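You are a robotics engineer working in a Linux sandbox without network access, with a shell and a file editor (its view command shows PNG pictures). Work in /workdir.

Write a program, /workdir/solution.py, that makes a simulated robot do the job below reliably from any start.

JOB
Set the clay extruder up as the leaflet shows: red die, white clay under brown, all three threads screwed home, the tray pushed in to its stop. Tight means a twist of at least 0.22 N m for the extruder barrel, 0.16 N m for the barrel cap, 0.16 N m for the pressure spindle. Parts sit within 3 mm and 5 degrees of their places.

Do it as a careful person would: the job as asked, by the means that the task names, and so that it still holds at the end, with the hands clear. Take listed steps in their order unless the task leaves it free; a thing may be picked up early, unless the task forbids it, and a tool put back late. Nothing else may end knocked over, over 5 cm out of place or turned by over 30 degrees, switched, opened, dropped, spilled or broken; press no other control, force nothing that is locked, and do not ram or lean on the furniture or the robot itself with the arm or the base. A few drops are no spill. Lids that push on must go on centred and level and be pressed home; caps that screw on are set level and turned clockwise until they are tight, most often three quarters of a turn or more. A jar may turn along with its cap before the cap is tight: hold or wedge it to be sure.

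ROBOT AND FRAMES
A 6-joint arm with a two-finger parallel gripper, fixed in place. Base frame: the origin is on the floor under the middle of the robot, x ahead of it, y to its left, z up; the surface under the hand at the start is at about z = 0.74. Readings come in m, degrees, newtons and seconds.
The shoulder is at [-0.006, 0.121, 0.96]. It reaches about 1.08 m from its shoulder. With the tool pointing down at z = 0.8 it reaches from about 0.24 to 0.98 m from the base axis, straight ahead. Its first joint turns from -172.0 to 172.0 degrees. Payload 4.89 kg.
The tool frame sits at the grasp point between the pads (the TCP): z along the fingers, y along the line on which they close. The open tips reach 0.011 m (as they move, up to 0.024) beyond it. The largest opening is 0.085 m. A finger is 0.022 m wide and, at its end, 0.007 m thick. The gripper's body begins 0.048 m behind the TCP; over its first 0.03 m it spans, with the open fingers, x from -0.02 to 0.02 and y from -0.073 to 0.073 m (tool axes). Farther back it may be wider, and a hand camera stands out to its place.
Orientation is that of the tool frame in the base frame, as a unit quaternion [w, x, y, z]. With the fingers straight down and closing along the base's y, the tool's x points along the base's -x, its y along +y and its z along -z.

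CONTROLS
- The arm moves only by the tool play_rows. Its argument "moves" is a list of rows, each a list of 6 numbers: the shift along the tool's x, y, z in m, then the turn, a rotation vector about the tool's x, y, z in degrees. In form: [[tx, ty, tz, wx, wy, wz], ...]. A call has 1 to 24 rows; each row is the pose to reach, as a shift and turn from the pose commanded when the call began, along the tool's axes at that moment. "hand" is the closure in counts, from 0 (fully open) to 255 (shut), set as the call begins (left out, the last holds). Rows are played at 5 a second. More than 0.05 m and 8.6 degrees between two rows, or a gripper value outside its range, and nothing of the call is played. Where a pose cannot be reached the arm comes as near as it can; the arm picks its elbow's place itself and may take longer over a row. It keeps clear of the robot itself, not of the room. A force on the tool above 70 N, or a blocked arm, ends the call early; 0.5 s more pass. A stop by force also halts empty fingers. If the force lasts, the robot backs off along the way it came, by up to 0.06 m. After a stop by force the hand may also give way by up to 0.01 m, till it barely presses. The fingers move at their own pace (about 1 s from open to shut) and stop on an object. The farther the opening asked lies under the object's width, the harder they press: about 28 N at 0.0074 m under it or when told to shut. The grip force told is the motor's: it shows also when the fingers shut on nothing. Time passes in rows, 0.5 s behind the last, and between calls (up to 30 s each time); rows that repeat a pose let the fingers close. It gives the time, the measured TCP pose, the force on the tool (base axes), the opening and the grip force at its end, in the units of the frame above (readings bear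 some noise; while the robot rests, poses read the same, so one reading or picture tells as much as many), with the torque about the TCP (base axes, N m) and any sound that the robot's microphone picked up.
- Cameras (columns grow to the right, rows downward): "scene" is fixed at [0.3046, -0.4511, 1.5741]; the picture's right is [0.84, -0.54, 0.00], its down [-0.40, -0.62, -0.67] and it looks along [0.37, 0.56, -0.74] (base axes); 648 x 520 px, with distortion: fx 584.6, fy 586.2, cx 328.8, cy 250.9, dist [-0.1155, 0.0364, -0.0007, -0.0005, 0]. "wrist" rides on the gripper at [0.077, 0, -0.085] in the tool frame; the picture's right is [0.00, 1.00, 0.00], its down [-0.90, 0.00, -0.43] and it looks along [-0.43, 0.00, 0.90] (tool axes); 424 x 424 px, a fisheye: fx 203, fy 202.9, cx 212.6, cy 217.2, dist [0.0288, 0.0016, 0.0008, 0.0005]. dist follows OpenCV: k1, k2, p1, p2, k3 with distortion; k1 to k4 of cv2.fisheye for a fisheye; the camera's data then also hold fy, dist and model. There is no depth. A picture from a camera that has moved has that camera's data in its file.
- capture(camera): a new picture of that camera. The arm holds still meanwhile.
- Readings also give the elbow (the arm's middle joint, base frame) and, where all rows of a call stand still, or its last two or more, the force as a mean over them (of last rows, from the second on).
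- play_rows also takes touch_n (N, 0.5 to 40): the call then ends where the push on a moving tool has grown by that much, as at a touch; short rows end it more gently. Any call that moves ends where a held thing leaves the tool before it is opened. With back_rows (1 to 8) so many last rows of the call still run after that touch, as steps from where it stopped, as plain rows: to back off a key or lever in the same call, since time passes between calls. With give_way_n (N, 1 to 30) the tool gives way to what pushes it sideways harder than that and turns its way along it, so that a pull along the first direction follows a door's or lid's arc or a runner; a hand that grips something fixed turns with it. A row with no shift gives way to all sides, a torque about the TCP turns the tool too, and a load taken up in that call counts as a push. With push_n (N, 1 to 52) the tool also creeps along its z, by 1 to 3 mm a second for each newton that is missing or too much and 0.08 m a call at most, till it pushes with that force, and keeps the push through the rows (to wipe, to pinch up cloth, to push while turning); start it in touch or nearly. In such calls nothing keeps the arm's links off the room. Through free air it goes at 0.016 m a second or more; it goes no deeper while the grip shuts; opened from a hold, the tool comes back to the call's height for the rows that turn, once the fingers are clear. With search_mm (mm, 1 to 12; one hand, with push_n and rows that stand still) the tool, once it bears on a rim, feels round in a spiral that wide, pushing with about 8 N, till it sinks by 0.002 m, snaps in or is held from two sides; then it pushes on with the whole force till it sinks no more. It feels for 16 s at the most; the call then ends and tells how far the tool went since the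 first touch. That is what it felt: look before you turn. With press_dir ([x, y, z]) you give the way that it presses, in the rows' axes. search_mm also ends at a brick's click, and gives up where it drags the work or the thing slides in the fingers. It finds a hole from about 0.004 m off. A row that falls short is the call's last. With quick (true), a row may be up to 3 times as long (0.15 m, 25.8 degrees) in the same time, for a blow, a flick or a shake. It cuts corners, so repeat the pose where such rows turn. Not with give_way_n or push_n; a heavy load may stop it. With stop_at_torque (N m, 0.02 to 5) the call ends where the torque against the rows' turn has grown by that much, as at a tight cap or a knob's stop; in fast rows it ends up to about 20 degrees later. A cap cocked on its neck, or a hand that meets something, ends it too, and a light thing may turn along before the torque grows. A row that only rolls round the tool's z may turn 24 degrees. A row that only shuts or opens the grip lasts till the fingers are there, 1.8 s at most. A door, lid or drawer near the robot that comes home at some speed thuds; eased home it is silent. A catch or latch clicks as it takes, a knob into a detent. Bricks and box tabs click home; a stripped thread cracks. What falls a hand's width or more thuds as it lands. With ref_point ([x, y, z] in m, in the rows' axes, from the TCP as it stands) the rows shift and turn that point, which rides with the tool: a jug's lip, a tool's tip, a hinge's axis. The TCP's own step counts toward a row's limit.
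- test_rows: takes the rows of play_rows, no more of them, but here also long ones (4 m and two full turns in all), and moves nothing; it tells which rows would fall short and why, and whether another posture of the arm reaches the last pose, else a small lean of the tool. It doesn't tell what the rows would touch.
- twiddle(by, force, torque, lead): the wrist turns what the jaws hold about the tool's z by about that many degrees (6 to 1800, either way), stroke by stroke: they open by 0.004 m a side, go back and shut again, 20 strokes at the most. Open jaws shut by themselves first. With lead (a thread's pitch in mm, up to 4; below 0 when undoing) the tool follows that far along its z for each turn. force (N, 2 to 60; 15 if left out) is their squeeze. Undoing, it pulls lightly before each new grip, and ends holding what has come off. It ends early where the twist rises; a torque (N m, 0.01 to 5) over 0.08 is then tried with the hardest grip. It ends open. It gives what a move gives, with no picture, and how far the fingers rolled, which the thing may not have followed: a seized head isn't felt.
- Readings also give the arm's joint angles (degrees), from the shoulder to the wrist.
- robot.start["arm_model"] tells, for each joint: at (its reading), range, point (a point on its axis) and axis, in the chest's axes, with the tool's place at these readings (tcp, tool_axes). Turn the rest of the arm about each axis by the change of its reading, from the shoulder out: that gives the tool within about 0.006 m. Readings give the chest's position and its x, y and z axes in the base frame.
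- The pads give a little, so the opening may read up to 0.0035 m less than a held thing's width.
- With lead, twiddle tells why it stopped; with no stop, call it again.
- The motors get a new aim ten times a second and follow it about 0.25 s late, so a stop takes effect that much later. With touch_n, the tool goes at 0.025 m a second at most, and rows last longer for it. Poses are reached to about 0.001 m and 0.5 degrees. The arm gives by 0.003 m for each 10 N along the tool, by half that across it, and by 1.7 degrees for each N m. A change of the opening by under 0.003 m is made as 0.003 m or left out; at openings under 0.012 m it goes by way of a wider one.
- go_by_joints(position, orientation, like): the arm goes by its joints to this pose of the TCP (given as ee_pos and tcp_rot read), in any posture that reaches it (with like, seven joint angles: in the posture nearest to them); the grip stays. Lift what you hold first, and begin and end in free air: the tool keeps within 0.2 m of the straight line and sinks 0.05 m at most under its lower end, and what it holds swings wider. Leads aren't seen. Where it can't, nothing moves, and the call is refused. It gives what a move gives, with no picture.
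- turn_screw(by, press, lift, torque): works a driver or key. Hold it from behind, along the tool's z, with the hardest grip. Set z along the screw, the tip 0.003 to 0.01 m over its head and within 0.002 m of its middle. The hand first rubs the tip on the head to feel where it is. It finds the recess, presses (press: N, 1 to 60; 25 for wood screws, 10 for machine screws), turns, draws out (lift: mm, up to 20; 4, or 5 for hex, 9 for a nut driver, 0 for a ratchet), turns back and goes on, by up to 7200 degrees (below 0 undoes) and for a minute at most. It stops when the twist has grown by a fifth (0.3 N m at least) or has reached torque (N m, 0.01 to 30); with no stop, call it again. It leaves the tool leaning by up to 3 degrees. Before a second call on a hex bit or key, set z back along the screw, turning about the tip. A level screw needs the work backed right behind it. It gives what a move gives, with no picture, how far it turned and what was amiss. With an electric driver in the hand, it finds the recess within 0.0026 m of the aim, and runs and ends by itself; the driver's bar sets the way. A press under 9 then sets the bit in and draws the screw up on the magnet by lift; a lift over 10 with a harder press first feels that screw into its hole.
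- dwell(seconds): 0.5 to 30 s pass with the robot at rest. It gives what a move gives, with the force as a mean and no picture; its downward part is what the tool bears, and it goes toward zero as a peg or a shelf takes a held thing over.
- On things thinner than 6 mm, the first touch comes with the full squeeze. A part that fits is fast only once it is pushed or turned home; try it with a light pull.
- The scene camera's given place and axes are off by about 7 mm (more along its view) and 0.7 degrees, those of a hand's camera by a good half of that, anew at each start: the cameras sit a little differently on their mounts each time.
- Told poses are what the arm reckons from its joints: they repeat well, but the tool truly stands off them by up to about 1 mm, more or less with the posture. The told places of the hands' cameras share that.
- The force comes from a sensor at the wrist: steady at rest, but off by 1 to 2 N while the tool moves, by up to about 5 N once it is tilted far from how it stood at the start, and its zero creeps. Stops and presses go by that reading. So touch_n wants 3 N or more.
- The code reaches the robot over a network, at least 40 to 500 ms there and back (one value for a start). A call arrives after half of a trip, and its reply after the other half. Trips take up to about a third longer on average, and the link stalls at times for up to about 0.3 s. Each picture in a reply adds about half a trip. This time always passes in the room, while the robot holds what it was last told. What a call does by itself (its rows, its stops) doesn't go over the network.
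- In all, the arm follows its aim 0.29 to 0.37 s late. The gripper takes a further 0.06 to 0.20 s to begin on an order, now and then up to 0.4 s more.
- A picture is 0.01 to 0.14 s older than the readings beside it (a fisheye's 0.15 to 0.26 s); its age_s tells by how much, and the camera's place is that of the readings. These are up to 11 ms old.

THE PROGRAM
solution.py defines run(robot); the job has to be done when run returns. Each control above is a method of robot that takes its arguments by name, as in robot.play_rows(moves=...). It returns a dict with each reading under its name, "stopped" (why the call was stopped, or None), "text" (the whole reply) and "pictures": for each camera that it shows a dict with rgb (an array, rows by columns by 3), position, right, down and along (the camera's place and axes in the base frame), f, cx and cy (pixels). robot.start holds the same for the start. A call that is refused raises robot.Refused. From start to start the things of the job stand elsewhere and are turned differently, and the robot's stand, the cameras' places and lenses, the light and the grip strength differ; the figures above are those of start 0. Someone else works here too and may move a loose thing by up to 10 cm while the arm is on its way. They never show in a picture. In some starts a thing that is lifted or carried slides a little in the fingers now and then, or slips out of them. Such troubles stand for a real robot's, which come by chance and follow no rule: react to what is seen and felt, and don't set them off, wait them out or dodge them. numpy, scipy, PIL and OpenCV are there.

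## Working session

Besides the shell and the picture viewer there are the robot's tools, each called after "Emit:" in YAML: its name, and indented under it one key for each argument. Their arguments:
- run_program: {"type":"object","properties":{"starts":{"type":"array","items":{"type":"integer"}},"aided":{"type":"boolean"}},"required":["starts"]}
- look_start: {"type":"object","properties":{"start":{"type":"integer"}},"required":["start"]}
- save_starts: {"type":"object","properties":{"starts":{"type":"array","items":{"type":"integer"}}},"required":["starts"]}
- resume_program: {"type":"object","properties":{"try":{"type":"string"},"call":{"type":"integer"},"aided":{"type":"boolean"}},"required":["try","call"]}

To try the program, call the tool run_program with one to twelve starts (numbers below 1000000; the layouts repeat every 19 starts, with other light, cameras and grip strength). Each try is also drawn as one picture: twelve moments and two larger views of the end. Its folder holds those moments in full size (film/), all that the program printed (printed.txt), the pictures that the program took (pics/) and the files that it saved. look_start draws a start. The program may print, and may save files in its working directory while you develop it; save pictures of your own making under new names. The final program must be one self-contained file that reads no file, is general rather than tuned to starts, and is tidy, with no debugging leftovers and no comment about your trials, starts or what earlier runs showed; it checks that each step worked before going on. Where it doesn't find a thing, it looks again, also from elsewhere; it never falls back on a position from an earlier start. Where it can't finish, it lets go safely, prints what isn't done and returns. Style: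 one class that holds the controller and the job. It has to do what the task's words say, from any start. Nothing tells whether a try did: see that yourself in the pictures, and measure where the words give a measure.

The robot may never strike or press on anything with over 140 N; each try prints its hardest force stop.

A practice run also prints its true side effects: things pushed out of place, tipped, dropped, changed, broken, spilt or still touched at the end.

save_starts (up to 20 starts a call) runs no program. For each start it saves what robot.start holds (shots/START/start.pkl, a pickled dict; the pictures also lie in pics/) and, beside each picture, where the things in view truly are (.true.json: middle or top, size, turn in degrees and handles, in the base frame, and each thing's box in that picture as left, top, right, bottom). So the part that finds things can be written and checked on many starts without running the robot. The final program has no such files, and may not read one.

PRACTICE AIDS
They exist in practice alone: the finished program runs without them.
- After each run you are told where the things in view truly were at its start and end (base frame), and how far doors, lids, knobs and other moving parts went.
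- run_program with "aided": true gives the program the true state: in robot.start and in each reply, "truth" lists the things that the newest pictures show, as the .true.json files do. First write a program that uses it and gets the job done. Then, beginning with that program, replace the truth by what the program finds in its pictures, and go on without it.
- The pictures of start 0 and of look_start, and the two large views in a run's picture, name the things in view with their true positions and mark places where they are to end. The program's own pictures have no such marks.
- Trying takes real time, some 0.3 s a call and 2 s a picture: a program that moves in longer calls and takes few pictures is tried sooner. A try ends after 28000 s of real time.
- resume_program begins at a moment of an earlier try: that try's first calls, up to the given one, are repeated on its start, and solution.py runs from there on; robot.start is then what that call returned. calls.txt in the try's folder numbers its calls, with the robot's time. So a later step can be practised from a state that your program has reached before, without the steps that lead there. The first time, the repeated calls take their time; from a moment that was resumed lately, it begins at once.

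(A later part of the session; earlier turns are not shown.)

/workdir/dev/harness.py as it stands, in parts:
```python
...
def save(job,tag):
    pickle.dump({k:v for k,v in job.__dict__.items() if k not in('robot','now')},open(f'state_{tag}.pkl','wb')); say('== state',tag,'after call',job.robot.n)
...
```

```bash
cd /workdir; sed -n 901,1320p solution.py
```

```text
        views = [self.look(spot + 0.06 * toward(yaw), 0.22, 0, lead=10) for yaw in (0, 90, 180, 270)]
        found = search(views, name, spot[:2, None] + (-0.12, 0.12), self.table, others, self.paper, askew=True)
        if name in self.places:
            found = best_of([found, examine(views, name, self.places[name], others)])
        if found.score > 0.33:
            self.note(name, found.pose)

    # ------------------------------------------------------------ taking and putting down

    def grasp(self, name, grip):
        """The stance in which the fingers take a thing where it rests."""
        pose, along = self.places[name], tool_at([0, 0, 0, grip.yaw, grip.tilt])[:3, 2]
        tips = out_of(pose, grip.point) + 0.012 * along * lies(pose)
        too_low = self.table + 0.003 + 0.011 * abs(np.sin(np.radians(grip.tilt))) - tips[2]
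        return backed(np.r_[tips, grip.yaw, grip.tilt], tip_reach(grip.width) + max(too_low, 0) / -along[2])

    def carrying(self, point, yaw, in_hand=None, pitch=0):
        """The stance that holds the load with its middle at the point, upright or at a pitch."""
        in_hand = self.in_hand if in_hand is None else in_hand
        stance = np.array([0, 0, 0, yaw, righting(in_hand) - pitch])
        return shifted(stance, point - (tool_at(stance) @ in_hand)[:3, 3])

    def tray_yaw(self, in_hand):
        """The hand's yaw that lines the tray up with the stand, if the wrist turns so far."""
        yaw = wrapped(yaw_of(self.places[STAND]) - yaw_of(tool_at(np.zeros(5)) @ in_hand))
        return next((yaw + turn for turn in (0, -360, 360) if all(
            self.posture(self.carrying(self.on_stand(HOME[TRAY], x), yaw + turn, in_hand)) is not None
            for x in (TRAY_BEFORE, TRAY_DOWN))), None)

    def grips(self, name):
        """The ways to take a part, each with a cost. Best is one that can put it in as it is held,
        next one that can stand it up, last one that can only move it."""
        kit, pose = KIT[name], self.places[name]
        first, step = (0, 180) if name == TRAY or not stands(pose) else (0, 15) if kit.round else (30, 60)
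        yaws = yaw_of(pose) + first + np.arange(-360, 541, step)
        tilts = (0, 15, 30, 38, 45, 52, 60, -15, -30, -38, -45, -52, -60)
        holds = kit.from_aside if lies(pose) else kit.from_above if pose[2, 2] > 0 else kit.upturned
        for (spare, where), yaw, tilt, gap in product(enumerate(holds), yaws, tilts, (0.011, 0.006)):
            grip = Record(**vars(where), yaw=yaw + where.turn, tilt=tilt, gap=gap)
            turn = abs(grip.yaw - heading(pose[:3, 3]))
            if turn < 190:
                grip.in_hand = np.linalg.inv(tool_at(self.grasp(name, grip))) @ pose
                later = abs(righting(grip.in_hand))
                grip.upright = later < 66 and grip.firm
                grip.ready = later < 1 and not spare and (name != TRAY or self.tray_yaw(grip.in_hand) is not None)
                misses = sum(abs(wrapped(2 * (grip.yaw - old.yaw))) < 70 and tilt == old.tilt for old in self.missed)
                grip.cost = ((0 if grip.ready else 8 if grip.upright else 16) + spare + 5 * misses
                             + turn / 100 + max(abs(tilt), later * grip.upright) / 10)
                yield grip

    def best_grip(self, name):
        """Weighs each grip's cost against the room that it leaves, in millimetres. None without room."""
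        best, merit, obstacles = None, -np.inf, self.obstacles()
        for grip in sorted(self.grips(name), key=lambda grip: grip.cost):
            if 8 - grip.cost <= merit:
                break
            stance, opening = self.grasp(name, grip), grip.width + 2 * grip.gap
            room = 1000 * min(self.clearance(backed(stance, way), opening, obstacles) for way in (0, 0.025, 0.05))
            if room > 1.5 and min(room, 8) - grip.cost > merit:
                if grip.ready or self.landing(name, grip.in_hand, grip.upright) is not None:
                    best, merit = grip, min(room, 8) - grip.cost
        return best

    def clear_away(self, solids, where, gap):
        """Moves the later parts that lie within the gap of these solids."""
        for name in self.to_do()[1:]:
            if name in self.places:
                if distance(solids, into(where, out_of(self.places[name], KIT[name].points))).min() < gap:
                    self.set_down(self.take(name).upright)

    def approach(self, name):
        """Brings the open fingers close to a part, following it if it has moved. Gives the grip."""
        for _ in range(4):
            if name not in self.places:
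                raise RuntimeError(f'the {name} is not in sight')
            before, grip = self.places[name], self.best_grip(name)
            if not grip and name == self.to_do()[0]:
                self.clear_away(KIT[name].solids, before, 0.03)
                grip = self.best_grip(name)
            if not grip:
                raise RuntimeError(f'no room to take the {name}')
            self.open_to(grip.width + 2 * grip.gap)
            views = [self.look(before[:3, 3], 0.17, grip.yaw)]
            self.travel(backed(self.grasp(name, grip), 0.05))
            views.append(self.capture())
            self.find(name, views, before[:2, 3:] + (-0.13, 0.13))
            if name not in self.places:
                self.places[name] = before
                self.inspect(name, before[:3, 3])
                continue
            if name == CAP and grip.ready and table_shows_in(views[1], self.places[name]) > 0.45:
                self.places[name] = pose_at(self.places[name][:3, 3], 0, 180)
            change = change_of(np.linalg.inv(before) @ self.places[name])
            still_there = examine(views[1:], name, self.places[name], self.others(name), 1).score > 0.2
            if still_there and np.linalg.norm(change[:3]) < 0.005 and np.linalg.norm(change[3:]) < 8:
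                grip.yaw += wrapped(yaw_of(self.places[name]) - yaw_of(before))
                return grip
        raise RuntimeError(f'the {name} does not keep its place')

    def take(self, name):
        """Picks a part up, off the stand too. Gives the grip."""
        if name == SPINDLE and name in self.places and not stands(self.places[name]):
            if BLOCK in self.places:
                self.inspect(BLOCK, self.places[BLOCK][:3, 3])
            if BLOCK not in self.places:
                raise RuntimeError(f'the {BLOCK} is not in sight')
        grip = self.approach(name)
        stance = self.grasp(name, grip)
        self.missed.append(grip)
        self.move(backed(stance, 0.045))
        if not self.move(stance, touch_n=6) and np.linalg.norm((self.stance() - stance)[:3]) > 0.003:
            raise RuntimeError(f'the fingers met something on their way to the {name}')
        self.open_to(grip.width - 0.015)
        if abs(self.now['grip_width'] - grip.width) > 0.005:
            raise RuntimeError(f'the fingers did not close on the {name}')
        self.in_hand = np.linalg.inv(self.tool()) @ self.places[name]
        self.in_hand[1, 3] -= out_of(self.in_hand, grip.point * (1, 1, 0))[1]
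        if name in THREADS and np.linalg.norm(self.places[name][:3, 3] - self.on_stand(HOME[name])) < 0.015:
            self.unscrew(grip.width)
        self.held, self.held_width, self.missed = name, grip.width, []
        self.handled.add(name)
        nose = into(self.places[STAND], out_of(self.places.pop(name), np.array([0.062, 0, 0])))
        if name == TRAY and np.abs(nose[:2]).max() < 0.05:
            lifted = shifted(self.stance(), 0.015 * UP)
            self.move(lifted, shifted(lifted, -(nose[0] + 0.055) * self.places[STAND][:3, 0]), touch_n=10)
        self.move(shifted(self.stance(), 0.05 * UP), step=0.015)
        return grip

    def measure_load(self):
        """Sees how far the load has slid down between the fingers."""
        views, pose = [self.capture()], self.tool() @ self.in_hand
        fits = [fit(views, KIT[self.held].solids, lambda x: pose_at((x[0] - slide) * UP) @ pose, [0.003])
                for slide in (0, 0.004, 0.008, 0.012)]
        found = max(fits, key=lambda each: each.support + 10 * each.pose[2, 3])
        if found.support > 0.3 and found.pose[2, 3] < pose[2, 3] - 0.002:
            self.in_hand = np.linalg.inv(self.tool()) @ found.pose

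    def lower(self, point, yaw, over, slack):
        """Brings the upright load some way over the point and lowers it until its middle is no more
        than the slack above it, feeling round for the opening if it meets a rim."""
        def too_high():
            return (self.tool() @ self.in_hand)[2, 3] - point[2] > slack

        self.travel(self.carrying(point + over * UP, yaw))
        self.measure_load()
        self.feel(self.carrying(point - 0.003 * UP, yaw))
        if too_high():
            self.play([np.zeros(6)] * 4, push_n=8, search_mm=5, press_dir=(-self.aim[2, :3]).tolist())
            self.measure_load()
        if too_high():
            raise RuntimeError(f'the {self.held} does not go in')

    def release(self):
        """Opens the fingers and draws them back."""
        name, pose = self.held, self.tool() @ self.in_hand
        self.open_to(self.now['grip_width'] + 0.016)
        angles = (yaw_of(pose), 0) if stands(pose) else (heading(pose[:3, 2]), lean(pose))
        self.places[name] = pose_at(pose[:3, 3], *angles)
        self.move(backed(self.stance(), 0.06))

    def landing(self, name, in_hand, upright):
        """The stance that sets a part down where there is room, near the hand and the stand, or
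        None. The spindle stands only in its block. What is laid down must be easy to stand up."""
        kit, obstacles, here = KIT[name], self.obstacles(name), self.stance()
        pitches = [0] if upright else np.sign(righting(in_hand)) * np.array([90, 72])
        if name == SPINDLE and upright and BLOCK in self.places:
            spots = [out_of(self.places[BLOCK], IN_BLOCK - kit.length / 2 * UP)]
        else:
            spots = level_grid(self.around_stand(-0.22, 0.12, -0.36, 0.32), self.table, 0.03).reshape(-1, 3)
            lane = distance(TRAY_LANE, into(self.places[STAND], spots + 0.03 * UP))
            spots = spots[(lane > 0.06) | (name == TRAY or TRAY in self.done)]
            room = KDTree(obstacles[:, :2]).query(spots[:, :2])[0]
            ways = np.linalg.norm(spots - here[:3], axis=1) + np.linalg.norm(spots - self.on_stand(0), axis=1)
            order = np.argsort(ways - 8 * np.minimum(room, 0.09))
            spots = spots[order[room[order] > 0.06][:50]]
        best = -yaw_of(tool_at(np.zeros(5)) @ in_hand) if name == TRAY else here[3]
        yaws = sorted(range(-180, 181, 15), key=lambda yaw: abs(yaw - best))
        for pitch, margin, spot, yaw in product(pitches, (0.012, 0.005), spots, yaws):
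            lowest = out_of(pose_at([0, 0, 0], 0, pitch), kit.points)[:, 2].min()
            stance = self.carrying(spot - lowest * UP, yaw, in_hand, pitch)
            needed = [stance] if upright else [stance, np.r_[stance[:4], -pitch / 2]]
            if all(self.clearance(backed(each, way), kit.from_above[0].width + 0.018, obstacles) > margin
                   for each in needed for way in (0, 0.06)):
                return stance
        return None

    def set_down(self, upright):
        stance = self.landing(self.held, self.in_hand, upright)
        if stance is None:
            raise RuntimeError(f'no room to put the {self.held} down')
        if self.held == SPINDLE and upright:
            self.lower((tool_at(stance) @ self.in_hand)[:3, 3], stance[3], 0.05, 0.008)
        else:
            self.travel(shifted(stance, 0.03 * UP))
            self.feel(shifted(stance, -0.012 * UP))
        self.release()

    def fetch(self, name):
        """Takes a part from straight above, after standing it somewhere else if need be."""
        for _ in range(4):
            grip = self.take(name)
            if grip.ready:
                return
            self.set_down(grip.upright)
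        raise RuntimeError(f'the {name} cannot be taken from above')

    # ------------------------------------------------------------ the steps

    def is_home(self, name):
        """Looks at a part on the stand from two sides. Tells whether it sits in its place."""
        home = pose_at(self.on_stand(HOME[name], TRAY_HOME * (name == TRAY)), yaw_of(self.places[STAND]))
        top = home[:3, 3] + KIT[name].length / 2 * UP
        views = [self.look(top, 0.15, yaw_of(home) + turn, 20, 15) for turn in (40, -40)]
        found = examine(views, name, home, self.others(name))
        return found.score > 0.25 and np.linalg.norm(found.pose[:3, 3] - home[:3, 3]) < 0.0022

    def put_tray(self):
        self.clear_away(TRAY_LANE, self.places[STAND], 0.003)
        if not self.tray_on_rails():
            self.fetch(TRAY)
            before = self.carrying(self.on_stand(HOME[TRAY], TRAY_BEFORE), self.tray_yaw(self.in_hand))
            self.travel(shifted(before, 0.03 * UP))
            self.move(shifted(before, 0.001 * UP), touch_n=3)
            inside = shifted(self.stance(), (TRAY_DOWN - TRAY_BEFORE) * self.places[STAND][:3, 0])
            if not self.move(inside, touch_n=15):
                raise RuntimeError('the tray does not slide between its rails')
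            self.release()
        self.push_tray()

    def tray_on_rails(self):
        if TRAY not in self.places:
            return False
        x, y, _, _, _, turn = change_of(np.linalg.inv(self.places[STAND]) @ self.places[TRAY])
        return -0.1 < x < 0 and abs(y) < 0.004 and abs(turn) < 4

    def push_tray(self):
        """Pushes the tray along its rails by its handle until it meets the stop."""
        stand = self.places[STAND]

        def behind(x, height=0.025):
            return backed(np.r_[self.on_stand(height, x - 0.049), yaw_of(stand), 12], tip_reach(0.02))

        start = into(stand, self.places[TRAY][:3, 3])[0] - 0.008
        self.open_to(0.02)
        self.travel(behind(start, 0.06))
        self.move(behind(start), touch_n=5)
        self.feel(behind(TRAY_HOME + 0.008), 6)
        end = TRAY_HOME + (self.tool()[:3, 3] - behind(TRAY_HOME)[:3]) @ stand[:3, 0]
        self.places[TRAY] = pose_at(self.on_stand(HOME[TRAY], end), yaw_of(stand))
        self.move(behind(end - 0.008), behind(end - 0.012, 0.08))
        if abs(end - TRAY_HOME) > 0.0025:
            raise RuntimeError('the tray did not come to its stop')

    def put_die(self):
        self.fetch(DIE)
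        self.lower(self.on_stand(HOME[DIE]), 0, 0.025, 0.0037)
        self.release()
        if not self.is_home(DIE):
            raise RuntimeError('the die does not lie in its seat')

    def shows_in_barrel(self, name):
        """Whether the part is the topmost thing in the barrel, whose walls take on its hue."""
        view = self.look(self.on_stand(MOUTH), 0.135, 0, lead=2)
        tints = sample(view.tint, project(view, self.on_stand(MOUTH) + filling([tube(24, 0, 0)], 0.002)))
        reddish, yellowish = np.percentile(tints[:, 1], 70), np.median(tints[:, 2])
        return name == (PISTON if yellowish > 0.7 else BROWN if reddish > 0.4 else DIE if reddish > 0.22 else WHITE)

    def drop_in(self, name):
        """A part that was in the hand and is nowhere about may have fallen in already."""
        if name in self.places or name not in self.handled:
            tips = KIT[name].from_above[0].point[2]
            self.fetch(name)
            self.lower(self.on_stand(MOUTH - tips), 0, KIT[name].length / 2 + tips + 0.022, 0.0035)
            self.release()
        if not self.shows_in_barrel(name):
            raise RuntimeError(f'the {name} does not show in the barrel')
        self.places[name] = pose_at(self.on_stand(HOME[name]))

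    def twiddle(self, by, torque):
        self.now = self.robot.twiddle(by=by, force=28, torque=torque, lead=float(1000 * PITCH * np.sign(by)))
        self.aim = self.tool()

    def screw_in(self, name):
        """Sets a part on its thread and turns it until it is tight, which must take all its turns."""
        way, torque = THREADS[name]
        self.fetch(name)
        yaw, seat = heading(self.on_stand(0)) + 120, self.on_stand(HOME[name] + way)
        self.lower(seat, yaw, 0.03, 0.003)
        self.held, self.places[name], turned = None, pose_at(self.on_stand(HOME[name])), 0
        for _ in range(2):
            self.play([[0, 0, 0, 0, 0, 12 * (row + 1)] for row in range(11)], push_n=6, stop_at_torque=0.2)
            turned += 132
            if self.now['stopped']:
                raise RuntimeError(f'the {name} binds on its thread')
        for _ in range(5):
            self.twiddle(1800, torque)
            turned += self.now['fingers rolled']
            if 'rose to the torque' in self.now['text']:
                break
        else:
            raise RuntimeError(f'the {name} does not tighten')
        if turned / 360 * PITCH < way - 0.0015:
            raise RuntimeError(f'the {name} is tight before it is home')
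        self.open_to(self.held_width + 0.02)
        self.move(backed(self.stance(), 0.06))

    def unscrew(self, width):
        """Undoes the part between the fingers, which then hold it."""
        for _ in range(4):
            self.twiddle(-1800, 0.6)
            if self.now['grip_width'] < width + 0.005:
                return
        raise RuntimeError('the thread does not come undone')

    def let_go(self):
        """Puts down what the hand holds and draws it back."""
        if self.held:
            self.move(shifted(self.stance(), 0.04 * UP))
            self.set_down(abs(righting(self.in_hand)) < 25)
        else:
            self.open_to(min(self.now['grip_width'] + 0.016, 0.085))
            if self.posture(backed(self.stance(), 0.05)) is not None:
                self.move(backed(self.stance(), 0.05))

    def put_in(self, name):
        if name == TRAY:
            self.put_tray()
        elif name == DIE:
            self.put_die()
        elif name in THREADS:
            self.screw_in(name)
        elif name in HOME:
            self.drop_in(name)
        else:
            self.finish()

    def finish(self):
        """Sees that the tray has stayed at its stop, and takes the hand away."""
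        if not self.is_home(TRAY):
            self.push_tray()
        self.travel(np.r_[self.on_stand(0.3, -0.2), 0, 0])

    def to_do(self):
        return [name for name in (STAND, *HOME, FINISH) if name not in self.done]

    def look_again(self, name, failures):
        """Finds the parts anew, farther out with each failure."""
        wider = 0.06 * ((failures - 1) % 3)
        self.take_stock(self.overlook(wider), wider)
        if failures > 1 and name in self.last_seen:
            self.seek_fallen(name)

    def advance(self, failures):
        """Does the next step; after a failure it first frees the hand and looks round again."""
        name = self.to_do()[0]
        if failures:
            self.let_go()
        if name == STAND:
            return self.find_stand()
        if failures and name != FINISH:
            self.look_again(name, failures)
        self.put_in(name)
        self.done.append(name)

    def run(self):
        failures = 0
        while self.to_do() and failures < 9:
            try:
                self.advance(failures)
                failures = 0
            except (RuntimeError, ValueError, self.robot.Refused) as trouble:
                print(f'Trouble with the {self.to_do()[0]}: {trouble}')
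                failures += 1
        if self.to_do():
            with suppress(RuntimeError, self.robot.Refused):
                self.let_go()
            print('Not done:', ', '.join(self.to_do()))
        else:
            print('The extruder is set up.')


def run(robot):
    ExtruderJob(robot).run()
```

Emit:
run_program:
  starts: [142,143,144,145,146,147,148,149,150,151]
  aided: false

```text
start 142: the program ran to its end; ended at 799 s after 231 calls; force stops 0; side effects: none; picture: runs/048_start142/film.png
truly, at the start (base frame, m): star die middle [0.795, 0.3, 0.762], turned -100.0 degrees; white clay roll middle [0.702, -0.194, 0.754], turned -82.0 degrees; brown clay roll middle [0.577, 0.144, 0.754], turned 8.0 degrees; brass piston middle [0.6, 0.0, 0.748], turned -84.0 degrees; catch tray middle [0.812, 0.454, 0.755], turned -87.0 degrees; extruder barrel middle [0.854, 0.133, 0.762], turned 92.0 degrees; barrel cap middle [0.625, -0.137, 0.75], turned 51.0 degrees; pressure spindle middle [0.723, -0.031, 0.761], turned 64.0 degrees; screw block middle [0.86, -0.045, 0.758], turned -90.0 degrees
truly, at the end (base frame, m): catch tray middle [0.704, 0.125, 0.76], turned -90.0 degrees; extruder barrel middle [0.715, 0.125, 0.853], turned 179.0 degrees; barrel cap middle [0.715, 0.125, 0.901], turned -175.0 degrees; pressure spindle middle [0.715, 0.125, 0.927], turned -178.0 degrees; square die middle [0.732, 0.311, 0.762], turned -100.0 degrees; die board middle [0.795, 0.3, 0.749], turned -100.0 degrees
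The extruder is set up.

start 143: the program ran to its end; ended at 902 s after 253 calls; force stops 0; side effects: none; picture: runs/048_start143/film.png
truly, at the start (base frame, m): star die middle [0.809, 0.201, 0.762], turned -88.0 degrees; white clay roll middle [0.788, 0.126, 0.754], turned 71.0 degrees; brown clay roll middle [0.818, -0.081, 0.754], turned -169.0 degrees; brass piston middle [0.931, -0.036, 0.748], turned -18.0 degrees; catch tray middle [0.589, 0.318, 0.755], turned 134.0 degrees; extruder barrel middle [0.912, 0.328, 0.762], turned 42.0 degrees; barrel cap middle [0.581, -0.089, 0.75], turned -5.0 degrees; pressure spindle middle [0.879, 0.062, 0.761], turned 147.0 degrees
truly, at the end (base frame, m): catch tray middle [0.754, 0.026, 0.76], turned -90.0 degrees; extruder barrel middle [0.765, 0.025, 0.853], turned -29.0 degrees; barrel cap middle [0.765, 0.025, 0.901], turned 132.0 degrees; pressure spindle middle [0.765, 0.025, 0.927], turned 130.0 degrees; square die middle [0.745, 0.199, 0.762], turned -88.0 degrees; die board middle [0.809, 0.201, 0.749], turned -88.0 degrees
The extruder is set up.

start 144: the program ran to its end; ended at 832 s after 218 calls; force stops 0; side effects: none; picture: runs/048_start144/film.png
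truly, at the start (base frame, m): star die middle [0.757, 0.166, 0.762], turned -87.0 degrees; white clay roll middle [0.863, 0.064, 0.754], turned -171.0 degrees; brown clay roll middle [0.849, -0.28, 0.754], turned 93.0 degrees; brass piston middle [0.863, 0.243, 0.748], turned 91.0 degrees; catch tray middle [0.592, 0.164, 0.755], turned 158.0 degrees; extruder barrel middle [0.636, 0.293, 0.762], turned -108.0 degrees; barrel cap middle [0.646, -0.287, 0.75], turned -41.0 degrees; pressure spindle middle [0.744, -0.137, 0.761], turned 4.0 degrees; square die middle [0.693, 0.162, 0.762], turned -87.0 degrees; die board middle [0.757, 0.166, 0.749], turned -87.0 degrees; coil die middle [0.821, 0.169, 0.762], turned -87.0 degrees; roof beam middle [0.682, 0.427, 0.759], turned 0.0 degrees
truly, at the end (base frame, m): catch tray middle [0.704, 0.025, 0.76], turned -90.0 degrees; extruder barrel middle [0.715, 0.025, 0.853], turned 147.0 degrees; barrel cap middle [0.715, 0.025, 0.901], turned 108.0 degrees; pressure spindle middle [0.715, 0.025, 0.927], turned 121.0 degrees; square die middle [0.693, 0.162, 0.762], turned -87.0 degrees; die board middle [0.757, 0.166, 0.749], turned -87.0 degrees; coil die middle [0.821, 0.169, 0.762], turned -87.0 degrees
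The extruder is set up.

start 145: the program ran to its end; ended at 878 s after 251 calls; force stops 0; side effects: none; picture: runs/048_start145/film.png
truly, at the start (base frame, m): star die middle [0.763, 0.152, 0.762], turned -118.0 degrees; white clay roll middle [0.516, -0.038, 0.754], turned -140.0 degrees; brown clay roll middle [0.677, -0.11, 0.754], turned 89.0 degrees; brass piston middle [0.872, 0.012, 0.748], turned 175.0 degrees; catch tray middle [0.546, 0.343, 0.755], turned 105.0 degrees; extruder barrel middle [0.802, 0.328, 0.762], turned -138.0 degrees; barrel cap middle [0.765, -0.117, 0.75], turned -2.0 degrees; pressure spindle middle [0.76, -0.295, 0.761], turned 25.0 degrees; square die middle [0.707, 0.182, 0.762], turned -118.0 degrees; roof beam middle [0.682, 0.427, 0.759], turned 0.0 degrees; roof beam middle [0.682, 0.465, 0.759], turned 0.0 degrees
truly, at the end (base frame, m): catch tray middle [0.704, 0.025, 0.76], turned -90.0 degrees; extruder barrel middle [0.715, 0.025, 0.853], turned 27.0 degrees; barrel cap middle [0.715, 0.025, 0.901], turned 115.0 degrees; pressure spindle middle [0.715, 0.025, 0.927], turned 120.0 degrees; square die middle [0.707, 0.182, 0.762], turned -118.0 degrees; die board middle [0.763, 0.152, 0.749], turned -118.0 degrees; coil die middle [0.82, 0.122, 0.762], turned -118.0 degrees
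Trouble with the pressure spindle: the pressure spindle does not go in
The extruder is set up.

start 146: the program ran to its end; ended at 1022 s after 315 calls; force stops 0; side effects: none; picture: runs/048_start146/film.png
truly, at the start (base frame, m): star die middle [0.693, 0.204, 0.762], turned -118.0 degrees; white clay roll middle [0.635, -0.145, 0.754], turned -99.0 degrees; brown clay roll middle [0.527, -0.05, 0.754], turned -121.0 degrees; brass piston middle [0.848, 0.107, 0.748], turned -110.0 degrees; catch tray middle [0.864, 0.389, 0.755], turned -14.0 degrees; extruder barrel middle [0.705, 0.347, 0.762], turned -147.0 degrees; barrel cap middle [0.814, 0.017, 0.75], turned 119.0 degrees; pressure spindle middle [0.592, -0.024, 0.761], turned -14.0 degrees; square die middle [0.636, 0.234, 0.762], turned -118.0 degrees; die board middle [0.693, 0.204, 0.749], turned -118.0 degrees; roof beam middle [0.632, 0.477, 0.759], turned 0.0 degrees; coil die middle [0.75, 0.174, 0.762], turned -118.0 degrees; roof beam middle [0.632, 0.515, 0.759], turned 0.0 degrees; ribbed drying board middle [0.632, 0.515, 0.747], turned -90.0 degrees
truly, at the end (base frame, m): catch tray middle [0.654, 0.074, 0.76], turned -90.0 degrees; extruder barrel middle [0.665, 0.075, 0.853], turned 174.0 degrees; barrel cap middle [0.665, 0.075, 0.901], turned -122.0 degrees; pressure spindle middle [0.665, 0.075, 0.927], turned 175.0 degrees; square die middle [0.636, 0.234, 0.762], turned -118.0 degrees; die board middle [0.693, 0.204, 0.749], turned -118.0 degrees; coil die middle [0.75, 0.174, 0.762], turned -118.0 degrees
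Trouble with the catch tray: the catch tray slipped out of the fingers
Trouble with the extruder barrel: the extruder barrel slipped out of the fingers
Trouble with the pressure spindle: the pressure spindle slipped out of the fingers
The extruder is set up.

start 147: the program ran to its end; ended at 759 s after 228 calls; force stops 0; side effects: none; picture: runs/048_start147/film.png
truly, at the start (base frame, m): star die middle [0.568, 0.054, 0.762], turned -76.0 degrees; white clay roll middle [0.591, -0.25, 0.754], turned -12.0 degrees; brown clay roll middle [0.413, -0.142, 0.754], turned -66.0 degrees; brass piston middle [0.588, -0.201, 0.748], turned 81.0 degrees; catch tray middle [0.435, 0.158, 0.755], turned -94.0 degrees; extruder barrel middle [0.662, 0.17, 0.762], turned -171.0 degrees; barrel cap middle [0.68, -0.069, 0.75], turned 102.0 degrees; pressure spindle middle [0.484, -0.355, 0.761], turned 56.0 degrees; square die middle [0.506, 0.038, 0.762], turned -76.0 degrees; roof beam middle [0.532, 0.327, 0.759], turned 0.0 degrees; roof beam middle [0.532, 0.365, 0.759], turned 0.0 degrees; die board middle [0.568, 0.054, 0.749], turned -76.0 degrees; coil die middle [0.63, 0.07, 0.762], turned -76.0 degrees; ribbed drying board middle [0.532, 0.365, 0.747], turned -90.0 degrees; roof beam middle [0.532, 0.403, 0.759], turned 0.0 degrees; flat roof middle [0.655, 0.365, 0.75], turned -90.0 degrees
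truly, at the end (base frame, m): catch tray middle [0.554, -0.076, 0.76], turned -90.0 degrees; extruder barrel middle [0.565, -0.075, 0.853], turned 89.0 degrees; barrel cap middle [0.565, -0.075, 0.901], turned -120.0 degrees; pressure spindle middle [0.565, -0.075, 0.927], turned -128.0 degrees; square die middle [0.506, 0.038, 0.762], turned -76.0 degrees; die board middle [0.568, 0.054, 0.749], turned -76.0 degrees; coil die middle [0.63, 0.07, 0.762], turned -76.0 degrees
The extruder is set up.

start 148: the program ran to its end; ended at 847 s after 242 calls; force stops 0; side effects: none; picture: runs/048_start148/film.png
truly, at the start (base frame, m): star die middle [0.676, 0.249, 0.762], turned -86.0 degrees; white clay roll middle [0.558, -0.03, 0.754], turned -41.0 degrees; brown clay roll middle [0.707, 0.07, 0.754], turned 98.0 degrees; brass piston middle [0.546, -0.093, 0.748], turned -69.0 degrees; catch tray middle [0.63, 0.391, 0.755], turned 63.0 degrees; extruder barrel middle [0.76, 0.403, 0.762], turned 1.0 degrees; barrel cap middle [0.578, -0.176, 0.75], turned 105.0 degrees; pressure spindle middle [0.553, 0.176, 0.761], turned -48.0 degrees; square die middle [0.612, 0.245, 0.762], turned -86.0 degrees; die board middle [0.676, 0.249, 0.749], turned -86.0 degrees; coil die middle [0.74, 0.253, 0.762], turned -86.0 degrees; roof beam middle [0.582, 0.477, 0.759], turned 0.0 degrees; roof beam middle [0.582, 0.515, 0.759], turned 0.0 degrees; ribbed drying board middle [0.582, 0.515, 0.747], turned -90.0 degrees; roof beam middle [0.582, 0.553, 0.759], turned 0.0 degrees; flat roof middle [0.705, 0.515, 0.75], turned -90.0 degrees
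truly, at the end (base frame, m): catch tray middle [0.604, 0.075, 0.76], turned -90.0 degrees; extruder barrel middle [0.615, 0.075, 0.853], turned -17.0 degrees; barrel cap middle [0.615, 0.075, 0.901], turned -121.0 degrees; pressure spindle middle [0.615, 0.075, 0.927], turned 114.0 degrees; square die middle [0.612, 0.245, 0.762], turned -86.0 degrees; die board middle [0.676, 0.249, 0.749], turned -86.0 degrees
The extruder is set up.

start 149: the program ran to its end; ended at 821 s after 252 calls; force stops 0; side effects: none; picture: runs/048_start149/film.png
truly, at the start (base frame, m): star die middle [0.71, 0.14, 0.762], turned -90.0 degrees; white clay roll middle [0.651, -0.156, 0.754], turned -64.0 degrees; brown clay roll middle [0.601, -0.154, 0.754], turned 6.0 degrees; brass piston middle [0.538, 0.063, 0.748], turned 6.0 degrees; catch tray middle [0.777, 0.034, 0.755], turned 134.0 degrees; extruder barrel middle [0.652, 0.228, 0.762], turned 89.0 degrees; barrel cap middle [0.809, -0.354, 0.75], turned -134.0 degrees; pressure spindle middle [0.631, 0.058, 0.757], turned 149.0 degrees; roof beam middle [0.632, 0.377, 0.759], turned 0.0 degrees; roof beam middle [0.632, 0.415, 0.759], turned 0.0 degrees; roof beam middle [0.632, 0.453, 0.759], turned 0.0 degrees; ribbed drying board middle [0.632, 0.415, 0.747], turned -90.0 degrees; square die middle [0.646, 0.14, 0.762], turned -90.0 degrees; flat roof middle [0.755, 0.415, 0.75], turned -90.0 degrees
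truly, at the end (base frame, m): catch tray middle [0.654, -0.025, 0.76], turned -90.0 degrees; extruder barrel middle [0.665, -0.025, 0.853], turned 141.0 degrees; barrel cap middle [0.665, -0.025, 0.901], turned 11.0 degrees; pressure spindle middle [0.665, -0.025, 0.927], turned -66.0 degrees; square die middle [0.646, 0.14, 0.762], turned -90.0 degrees; die board middle [0.71, 0.14, 0.749], turned -90.0 degrees; coil die middle [0.774, 0.14, 0.762], turned -90.0 degrees
Trouble with the extruder barrel: the extruder barrel does not keep its place
The extruder is set up.

start 150: the program ran to its end; ended at 757 s after 217 calls; force stops 0; side effects: none; picture: runs/048_start150/film.png
truly, at the start (base frame, m): star die middle [0.674, 0.14, 0.762], turned -88.0 degrees; white clay roll middle [0.757, -0.264, 0.754], turned -163.0 degrees; brown clay roll middle [0.536, 0.15, 0.754], turned -47.0 degrees; brass piston middle [0.64, -0.189, 0.748], turned 128.0 degrees; catch tray middle [0.639, 0.229, 0.755], turned -87.0 degrees; extruder barrel middle [0.76, -0.007, 0.762], turned -97.0 degrees; barrel cap middle [0.37, -0.109, 0.75], turned 42.0 degrees; pressure spindle middle [0.642, -0.279, 0.761], turned 39.0 degrees; screw block middle [0.76, -0.195, 0.758], turned -90.0 degrees; square die middle [0.61, 0.138, 0.762], turned -88.0 degrees; die board middle [0.674, 0.14, 0.749], turned -88.0 degrees; coil die middle [0.738, 0.142, 0.762], turned -88.0 degrees; extruder leaflet middle [0.936, -0.002, 0.873], turned -90.0 degrees
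truly, at the end (base frame, m): catch tray middle [0.604, -0.025, 0.76], turned -90.0 degrees; extruder barrel middle [0.615, -0.025, 0.853], turned 167.0 degrees; barrel cap middle [0.615, -0.025, 0.901], turned 167.0 degrees; pressure spindle middle [0.615, -0.025, 0.927], turned 170.0 degrees; square die middle [0.61, 0.138, 0.762], turned -88.0 degrees; die board middle [0.674, 0.14, 0.749], turned -88.0 degrees
The extruder is set up.

start 151: the program ran to its end; ended at 978 s after 303 calls; force stops 0; side effects: none; picture: runs/048_start151/film.png
truly, at the start (base frame, m): star die middle [0.729, 0.105, 0.762], turned -74.0 degrees; white clay roll middle [0.866, 0.056, 0.754], turned -87.0 degrees; brown clay roll middle [0.677, -0.359, 0.754], turned 64.0 degrees; brass piston middle [0.612, -0.125, 0.748], turned -156.0 degrees; catch tray middle [0.663, 0.273, 0.755], turned 70.0 degrees; extruder barrel middle [0.852, 0.261, 0.762], turned 18.0 degrees; barrel cap middle [0.768, -0.332, 0.75], turned 17.0 degrees; pressure spindle middle [0.752, -0.178, 0.761], turned 77.0 degrees; square die middle [0.667, 0.087, 0.762], turned -74.0 degrees; die board middle [0.729, 0.105, 0.749], turned -74.0 degrees; coil die middle [0.79, 0.123, 0.762], turned -74.0 degrees; screw block middle [0.86, -0.195, 0.758], turned -90.0 degrees
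truly, at the end (base frame, m): catch tray middle [0.704, -0.025, 0.76], turned -90.0 degrees; extruder barrel middle [0.715, -0.025, 0.853], turned 78.0 degrees; barrel cap middle [0.715, -0.025, 0.901], turned 156.0 degrees; pressure spindle middle [0.715, -0.025, 0.927], turned 166.0 degrees; square die middle [0.667, 0.087, 0.762], turned -74.0 degrees; die board middle [0.729, 0.105, 0.749], turned -74.0 degrees; coil die middle [0.79, 0.123, 0.762], turned -74.0 degrees
Trouble with the catch tray: the catch tray slipped out of the fingers
Trouble with the extruder barrel: the extruder barrel slipped out of the fingers
The extruder is set up.
```

View /workdir/runs/048_start145/film.png

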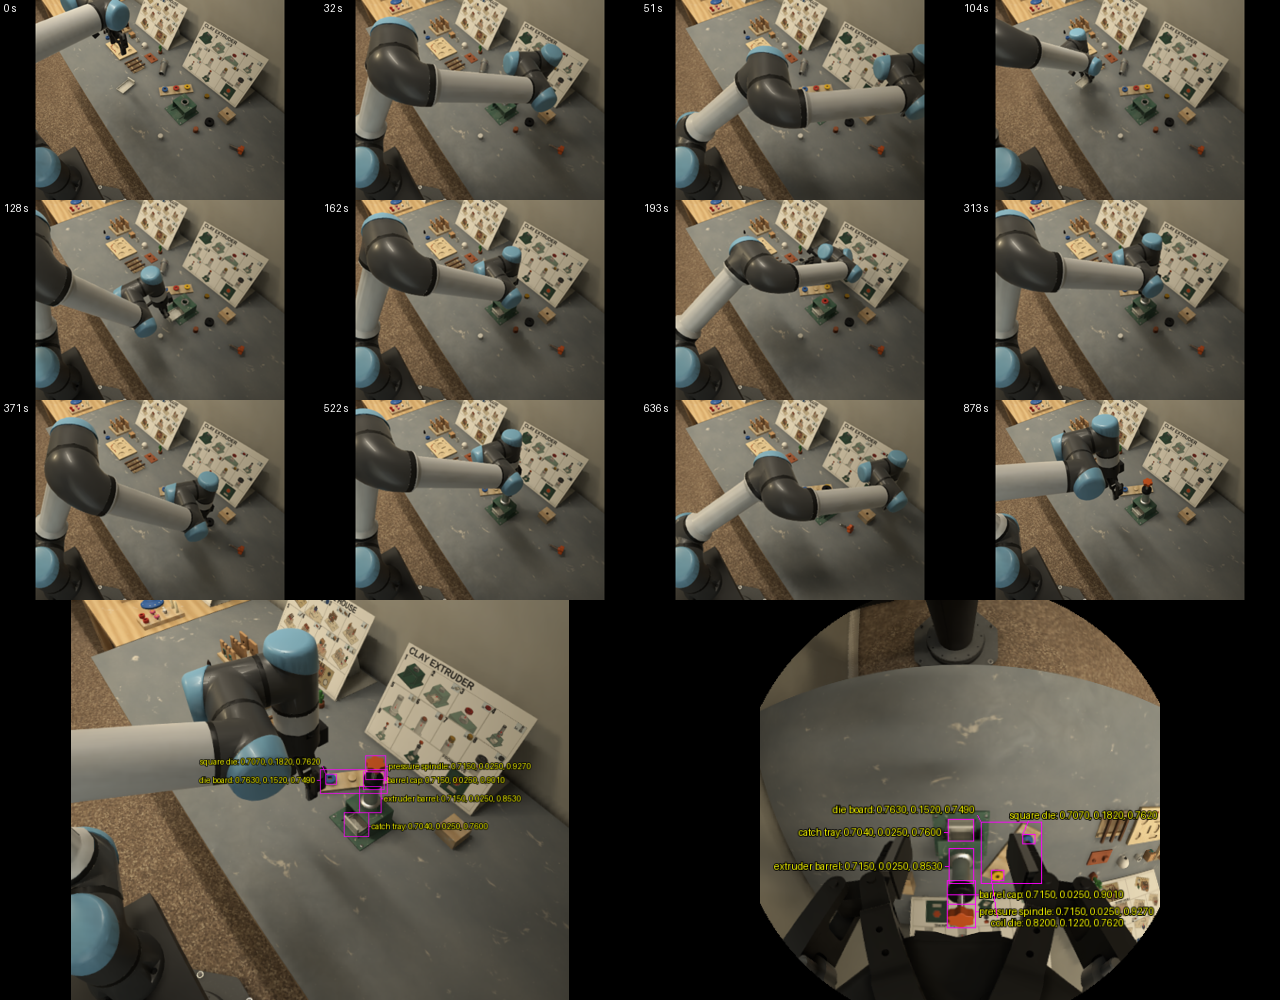

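```bash
cd /workdir; cp solution.py tmp/solution_final_v2.py; ls runs/048_start145; cat runs/048_start145/printed.txt; tail -75 runs/048_start145/calls.txt | cut -c1-220
```

```text
calls.txt
film
film.png
pics
printed.txt
solution.py
Trouble with the pressure spindle: the pressure spindle does not go in
The extruder is set up.
177 531.5 s play_rows
178 534.4 s play_rows
179 534.5 s capture
180 536.0 s play_rows
181 536.2 s capture
182 539.1 s play_rows
183 542.0 s play_rows
184 543.8 s play_rows
185 545.6 s play_rows
186 549.5 s play_rows
187 549.6 s capture
188 553.1 s play_rows
189 570.6 s play_rows
190 570.7 s capture
191 572.3 s play_rows
192 576.7 s play_rows
193 580.8 s play_rows
194 582.4 s play_rows
195 584.0 s play_rows
196 585.6 s play_rows
197 588.9 s play_rows
198 589.0 s capture
199 591.6 s play_rows
200 591.7 s capture
201 594.3 s play_rows
202 594.4 s capture
203 597.2 s play_rows
204 597.3 s capture
205 599.9 s play_rows
206 600.0 s capture
207 602.6 s play_rows
208 602.7 s capture
209 635.9 s play_rows
210 636.0 s capture
211 637.6 s play_rows
212 637.8 s capture
213 640.8 s play_rows
214 644.0 s play_rows
215 644.1 s capture
216 646.4 s play_rows
217 646.5 s capture
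218 649.5 s play_rows
219 652.3 s play_rows
220 654.1 s play_rows
221 655.9 s play_rows
222 659.9 s play_rows
223 660.1 s capture
224 665.9 s play_rows
225 667.5 s play_rows
226 668.8 s play_rows
227 670.2 s play_rows
228 671.6 s play_rows
229 675.3 s play_rows
230 675.4 s capture
231 677.0 s play_rows
232 677.1 s capture
233 679.1 s play_rows
234 681.9 s play_rows
235 683.7 s play_rows
236 685.5 s play_rows
237 691.0 s play_rows
238 691.1 s capture
239 695.6 s play_rows
240 698.6 s play_rows
241 701.7 s play_rows
242 770.4 s twiddle
243 838.5 s twiddle
244 864.0 s twiddle
245 865.3 s play_rows
246 866.7 s play_rows
247 871.7 s play_rows
248 871.8 s capture
249 875.3 s play_rows
250 875.4 s capture
251 877.9 s play_rows
```

```bash
cd /workdir; ls runs/048_start145/pics | tail -50 | tr '\n' ' '; echo; ls runs/048_start145/film; echo; sed -n 55,125p runs/048_start149/calls.txt | tr '\n' ';' | cut -c1-2500; echo; ls runs/048_start149/pics | grep png | tr '\n' ' '
```

```text
188_wrist.json 188_wrist.png 194_wrist.json 194_wrist.png 198_wrist.json 198_wrist.png 206_wrist.json 206_wrist.png 208_wrist.json 208_wrist.png 211_wrist.json 211_wrist.png 213_wrist.json 213_wrist.png 220_wrist.json 220_wrist.png 223_wrist.json 223_wrist.png 232_wrist.json 232_wrist.png 234_wrist.json 234_wrist.png 236_wrist.json 236_wrist.png 238_wrist.json 238_wrist.png 240_wrist.json 240_wrist.png 242_wrist.json 242_wrist.png 245_wrist.json 245_wrist.png 247_wrist.json 247_wrist.png 250_wrist.json 250_wrist.png 252_wrist.json 252_wrist.png 258_wrist.json 258_wrist.png 266_wrist.json 266_wrist.png 268_wrist.json 268_wrist.png 274_wrist.json 274_wrist.png 286_wrist.json 286_wrist.png 288_wrist.json 288_wrist.png 
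00_0s.png
01_32s.png
02_51s.png
03_104s.png
04_128s.png
05_162s.png
06_193s.png
07_313s.png
08_371s.png
09_522s.png
10_636s.png
11_878s.png

55 136.3 s play_rows;56 137.7 s play_rows;57 139.5 s play_rows;58 142.3 s play_rows;59 142.4 s capture;60 143.7 s play_rows;61 143.8 s capture;62 145.4 s play_rows;63 148.1 s play_rows;64 149.8 s play_rows;65 151.4 s play_rows;66 153.9 s play_rows;67 154.0 s capture;68 157.5 s play_rows;69 158.9 s play_rows;70 160.2 s play_rows;71 162.3 s play_rows;72 162.4 s capture;73 165.6 s play_rows;74 165.7 s capture;75 167.2 s play_rows;76 171.8 s play_rows;77 171.9 s capture;78 174.1 s play_rows;79 174.1 s capture;80 180.8 s play_rows;81 182.9 s play_rows;82 183.0 s capture;83 185.1 s play_rows;84 185.2 s capture;85 192.3 s play_rows;86 194.4 s play_rows;87 194.5 s capture;88 196.7 s play_rows;89 196.7 s capture;90 204.0 s play_rows;91 206.3 s play_rows;92 206.4 s capture;93 208.8 s play_rows;94 208.8 s capture;95 216.2 s play_rows;96 217.5 s play_rows;97 218.8 s play_rows;98 222.7 s play_rows;99 222.8 s capture;100 225.2 s play_rows;101 225.2 s capture;102 227.6 s play_rows;103 227.7 s capture;104 230.1 s play_rows;105 230.1 s capture;106 233.4 s play_rows;107 233.4 s capture;108 235.8 s play_rows;109 235.9 s capture;110 249.7 s play_rows;111 253.4 s play_rows;112 253.4 s capture;113 256.7 s play_rows;114 256.8 s capture;115 263.7 s play_rows;116 266.4 s play_rows;117 268.1 s play_rows;118 269.7 s play_rows;119 273.5 s play_rows;120 277.6 s play_rows;121 279.1 s play_rows;122 280.3 s play_rows;123 281.7 s play_rows;124 286.9 s play_rows;125 286.9 s capture;

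000_scene.png 000_wrist.png 003_wrist.png 006_wrist.png 009_wrist.png 011_wrist.png 014_wrist.png 016_wrist.png 019_wrist.png 021_wrist.png 024_wrist.png 026_wrist.png 030_wrist.png 032_wrist.png 034_wrist.png 037_wrist.png 039_wrist.png 041_wrist.png 045_wrist.png 047_wrist.png 074_wrist.png 076_wrist.png 083_wrist.png 089_wrist.png 091_wrist.png 095_wrist.png 097_wrist.png 101_wrist.png 103_wrist.png 107_wrist.png 109_wrist.png 113_wrist.png 115_wrist.png 121_wrist.png 123_wrist.png 125_wrist.png 128_wrist.png 130_wrist.png 132_wrist.png 136_wrist.png 138_wrist.png 151_wrist.png 153_wrist.png 157_wrist.png 159_wrist.png 166_wrist.png 176_wrist.png 178_wrist.png 184_wrist.png 190_wrist.png 193_wrist.png 195_wrist.png 201_wrist.png 207_wrist.png 210_wrist.png 212_wrist.png 218_wrist.png 224_wrist.png 227_wrist.png 229_wrist.png 235_wrist.png 245_wrist.png 247_wrist.png 250_wrist.png 252_wrist.png 258_wrist.png 266_wrist.png 268_wrist.png 274_wrist.png 287_wrist.png 289_wrist.png 
```

View /workdir/runs/048_start149/film.png

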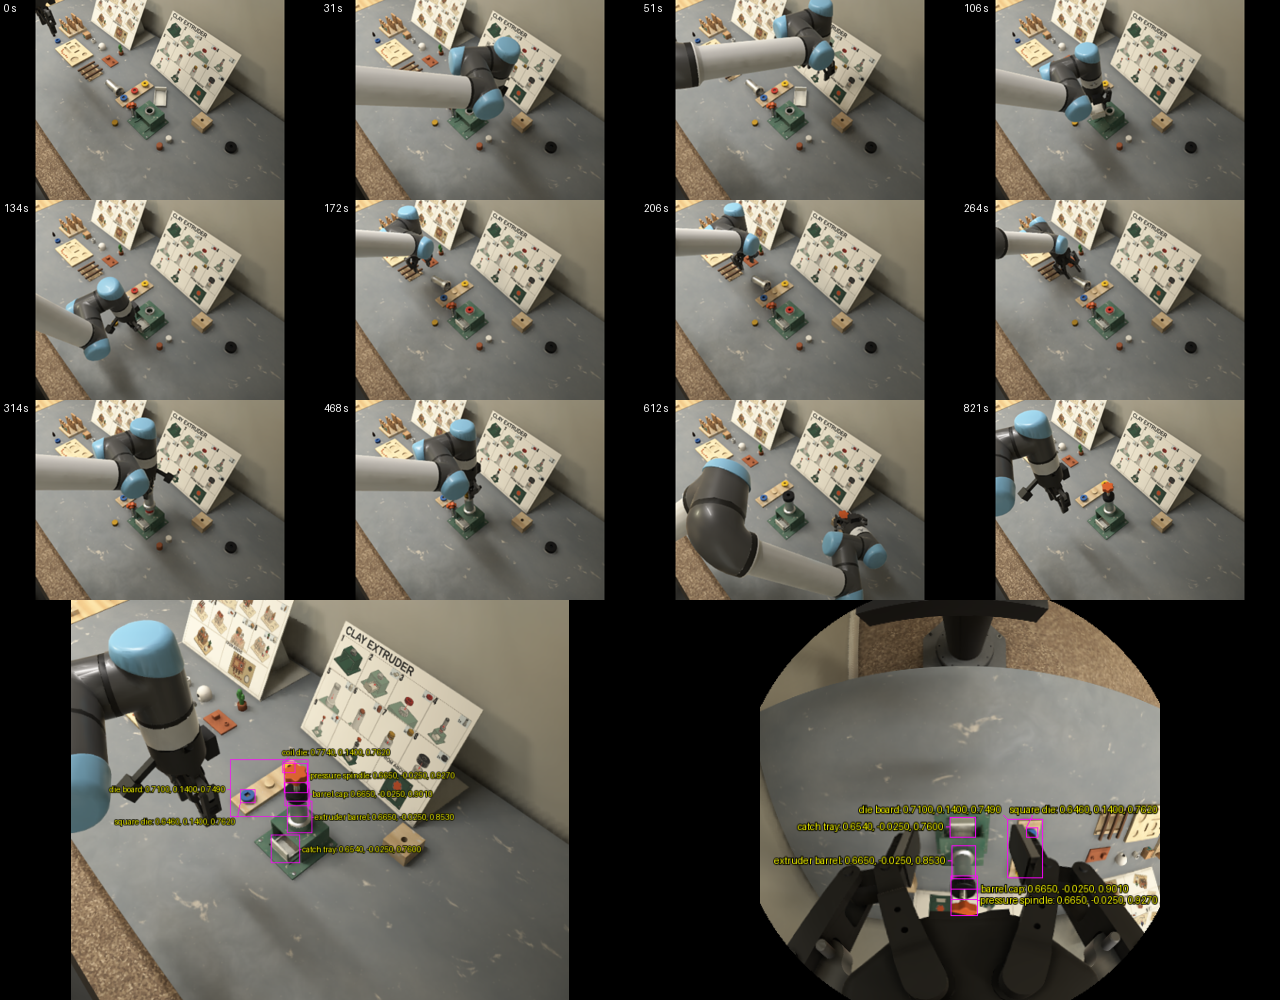

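```bash
cd /workdir; python3 -c "
from PIL import Image
fs=['runs/048_start149/pics/%03d_wrist.png'%i for i in (95,97,136,138)]+['runs/048_start145/pics/%03d_wrist.png'%i for i in (206,213,220,223)]
ims=[Image.open(f).convert('RGB') for f in fs]
W=Image.new('RGB',(424*4,424*2))
for k,i in enumerate(ims): W.paste(i,(424*(k%4),424*(k//4)))
W.save('tmp/inc.png')"
```

```text
(no output)
```

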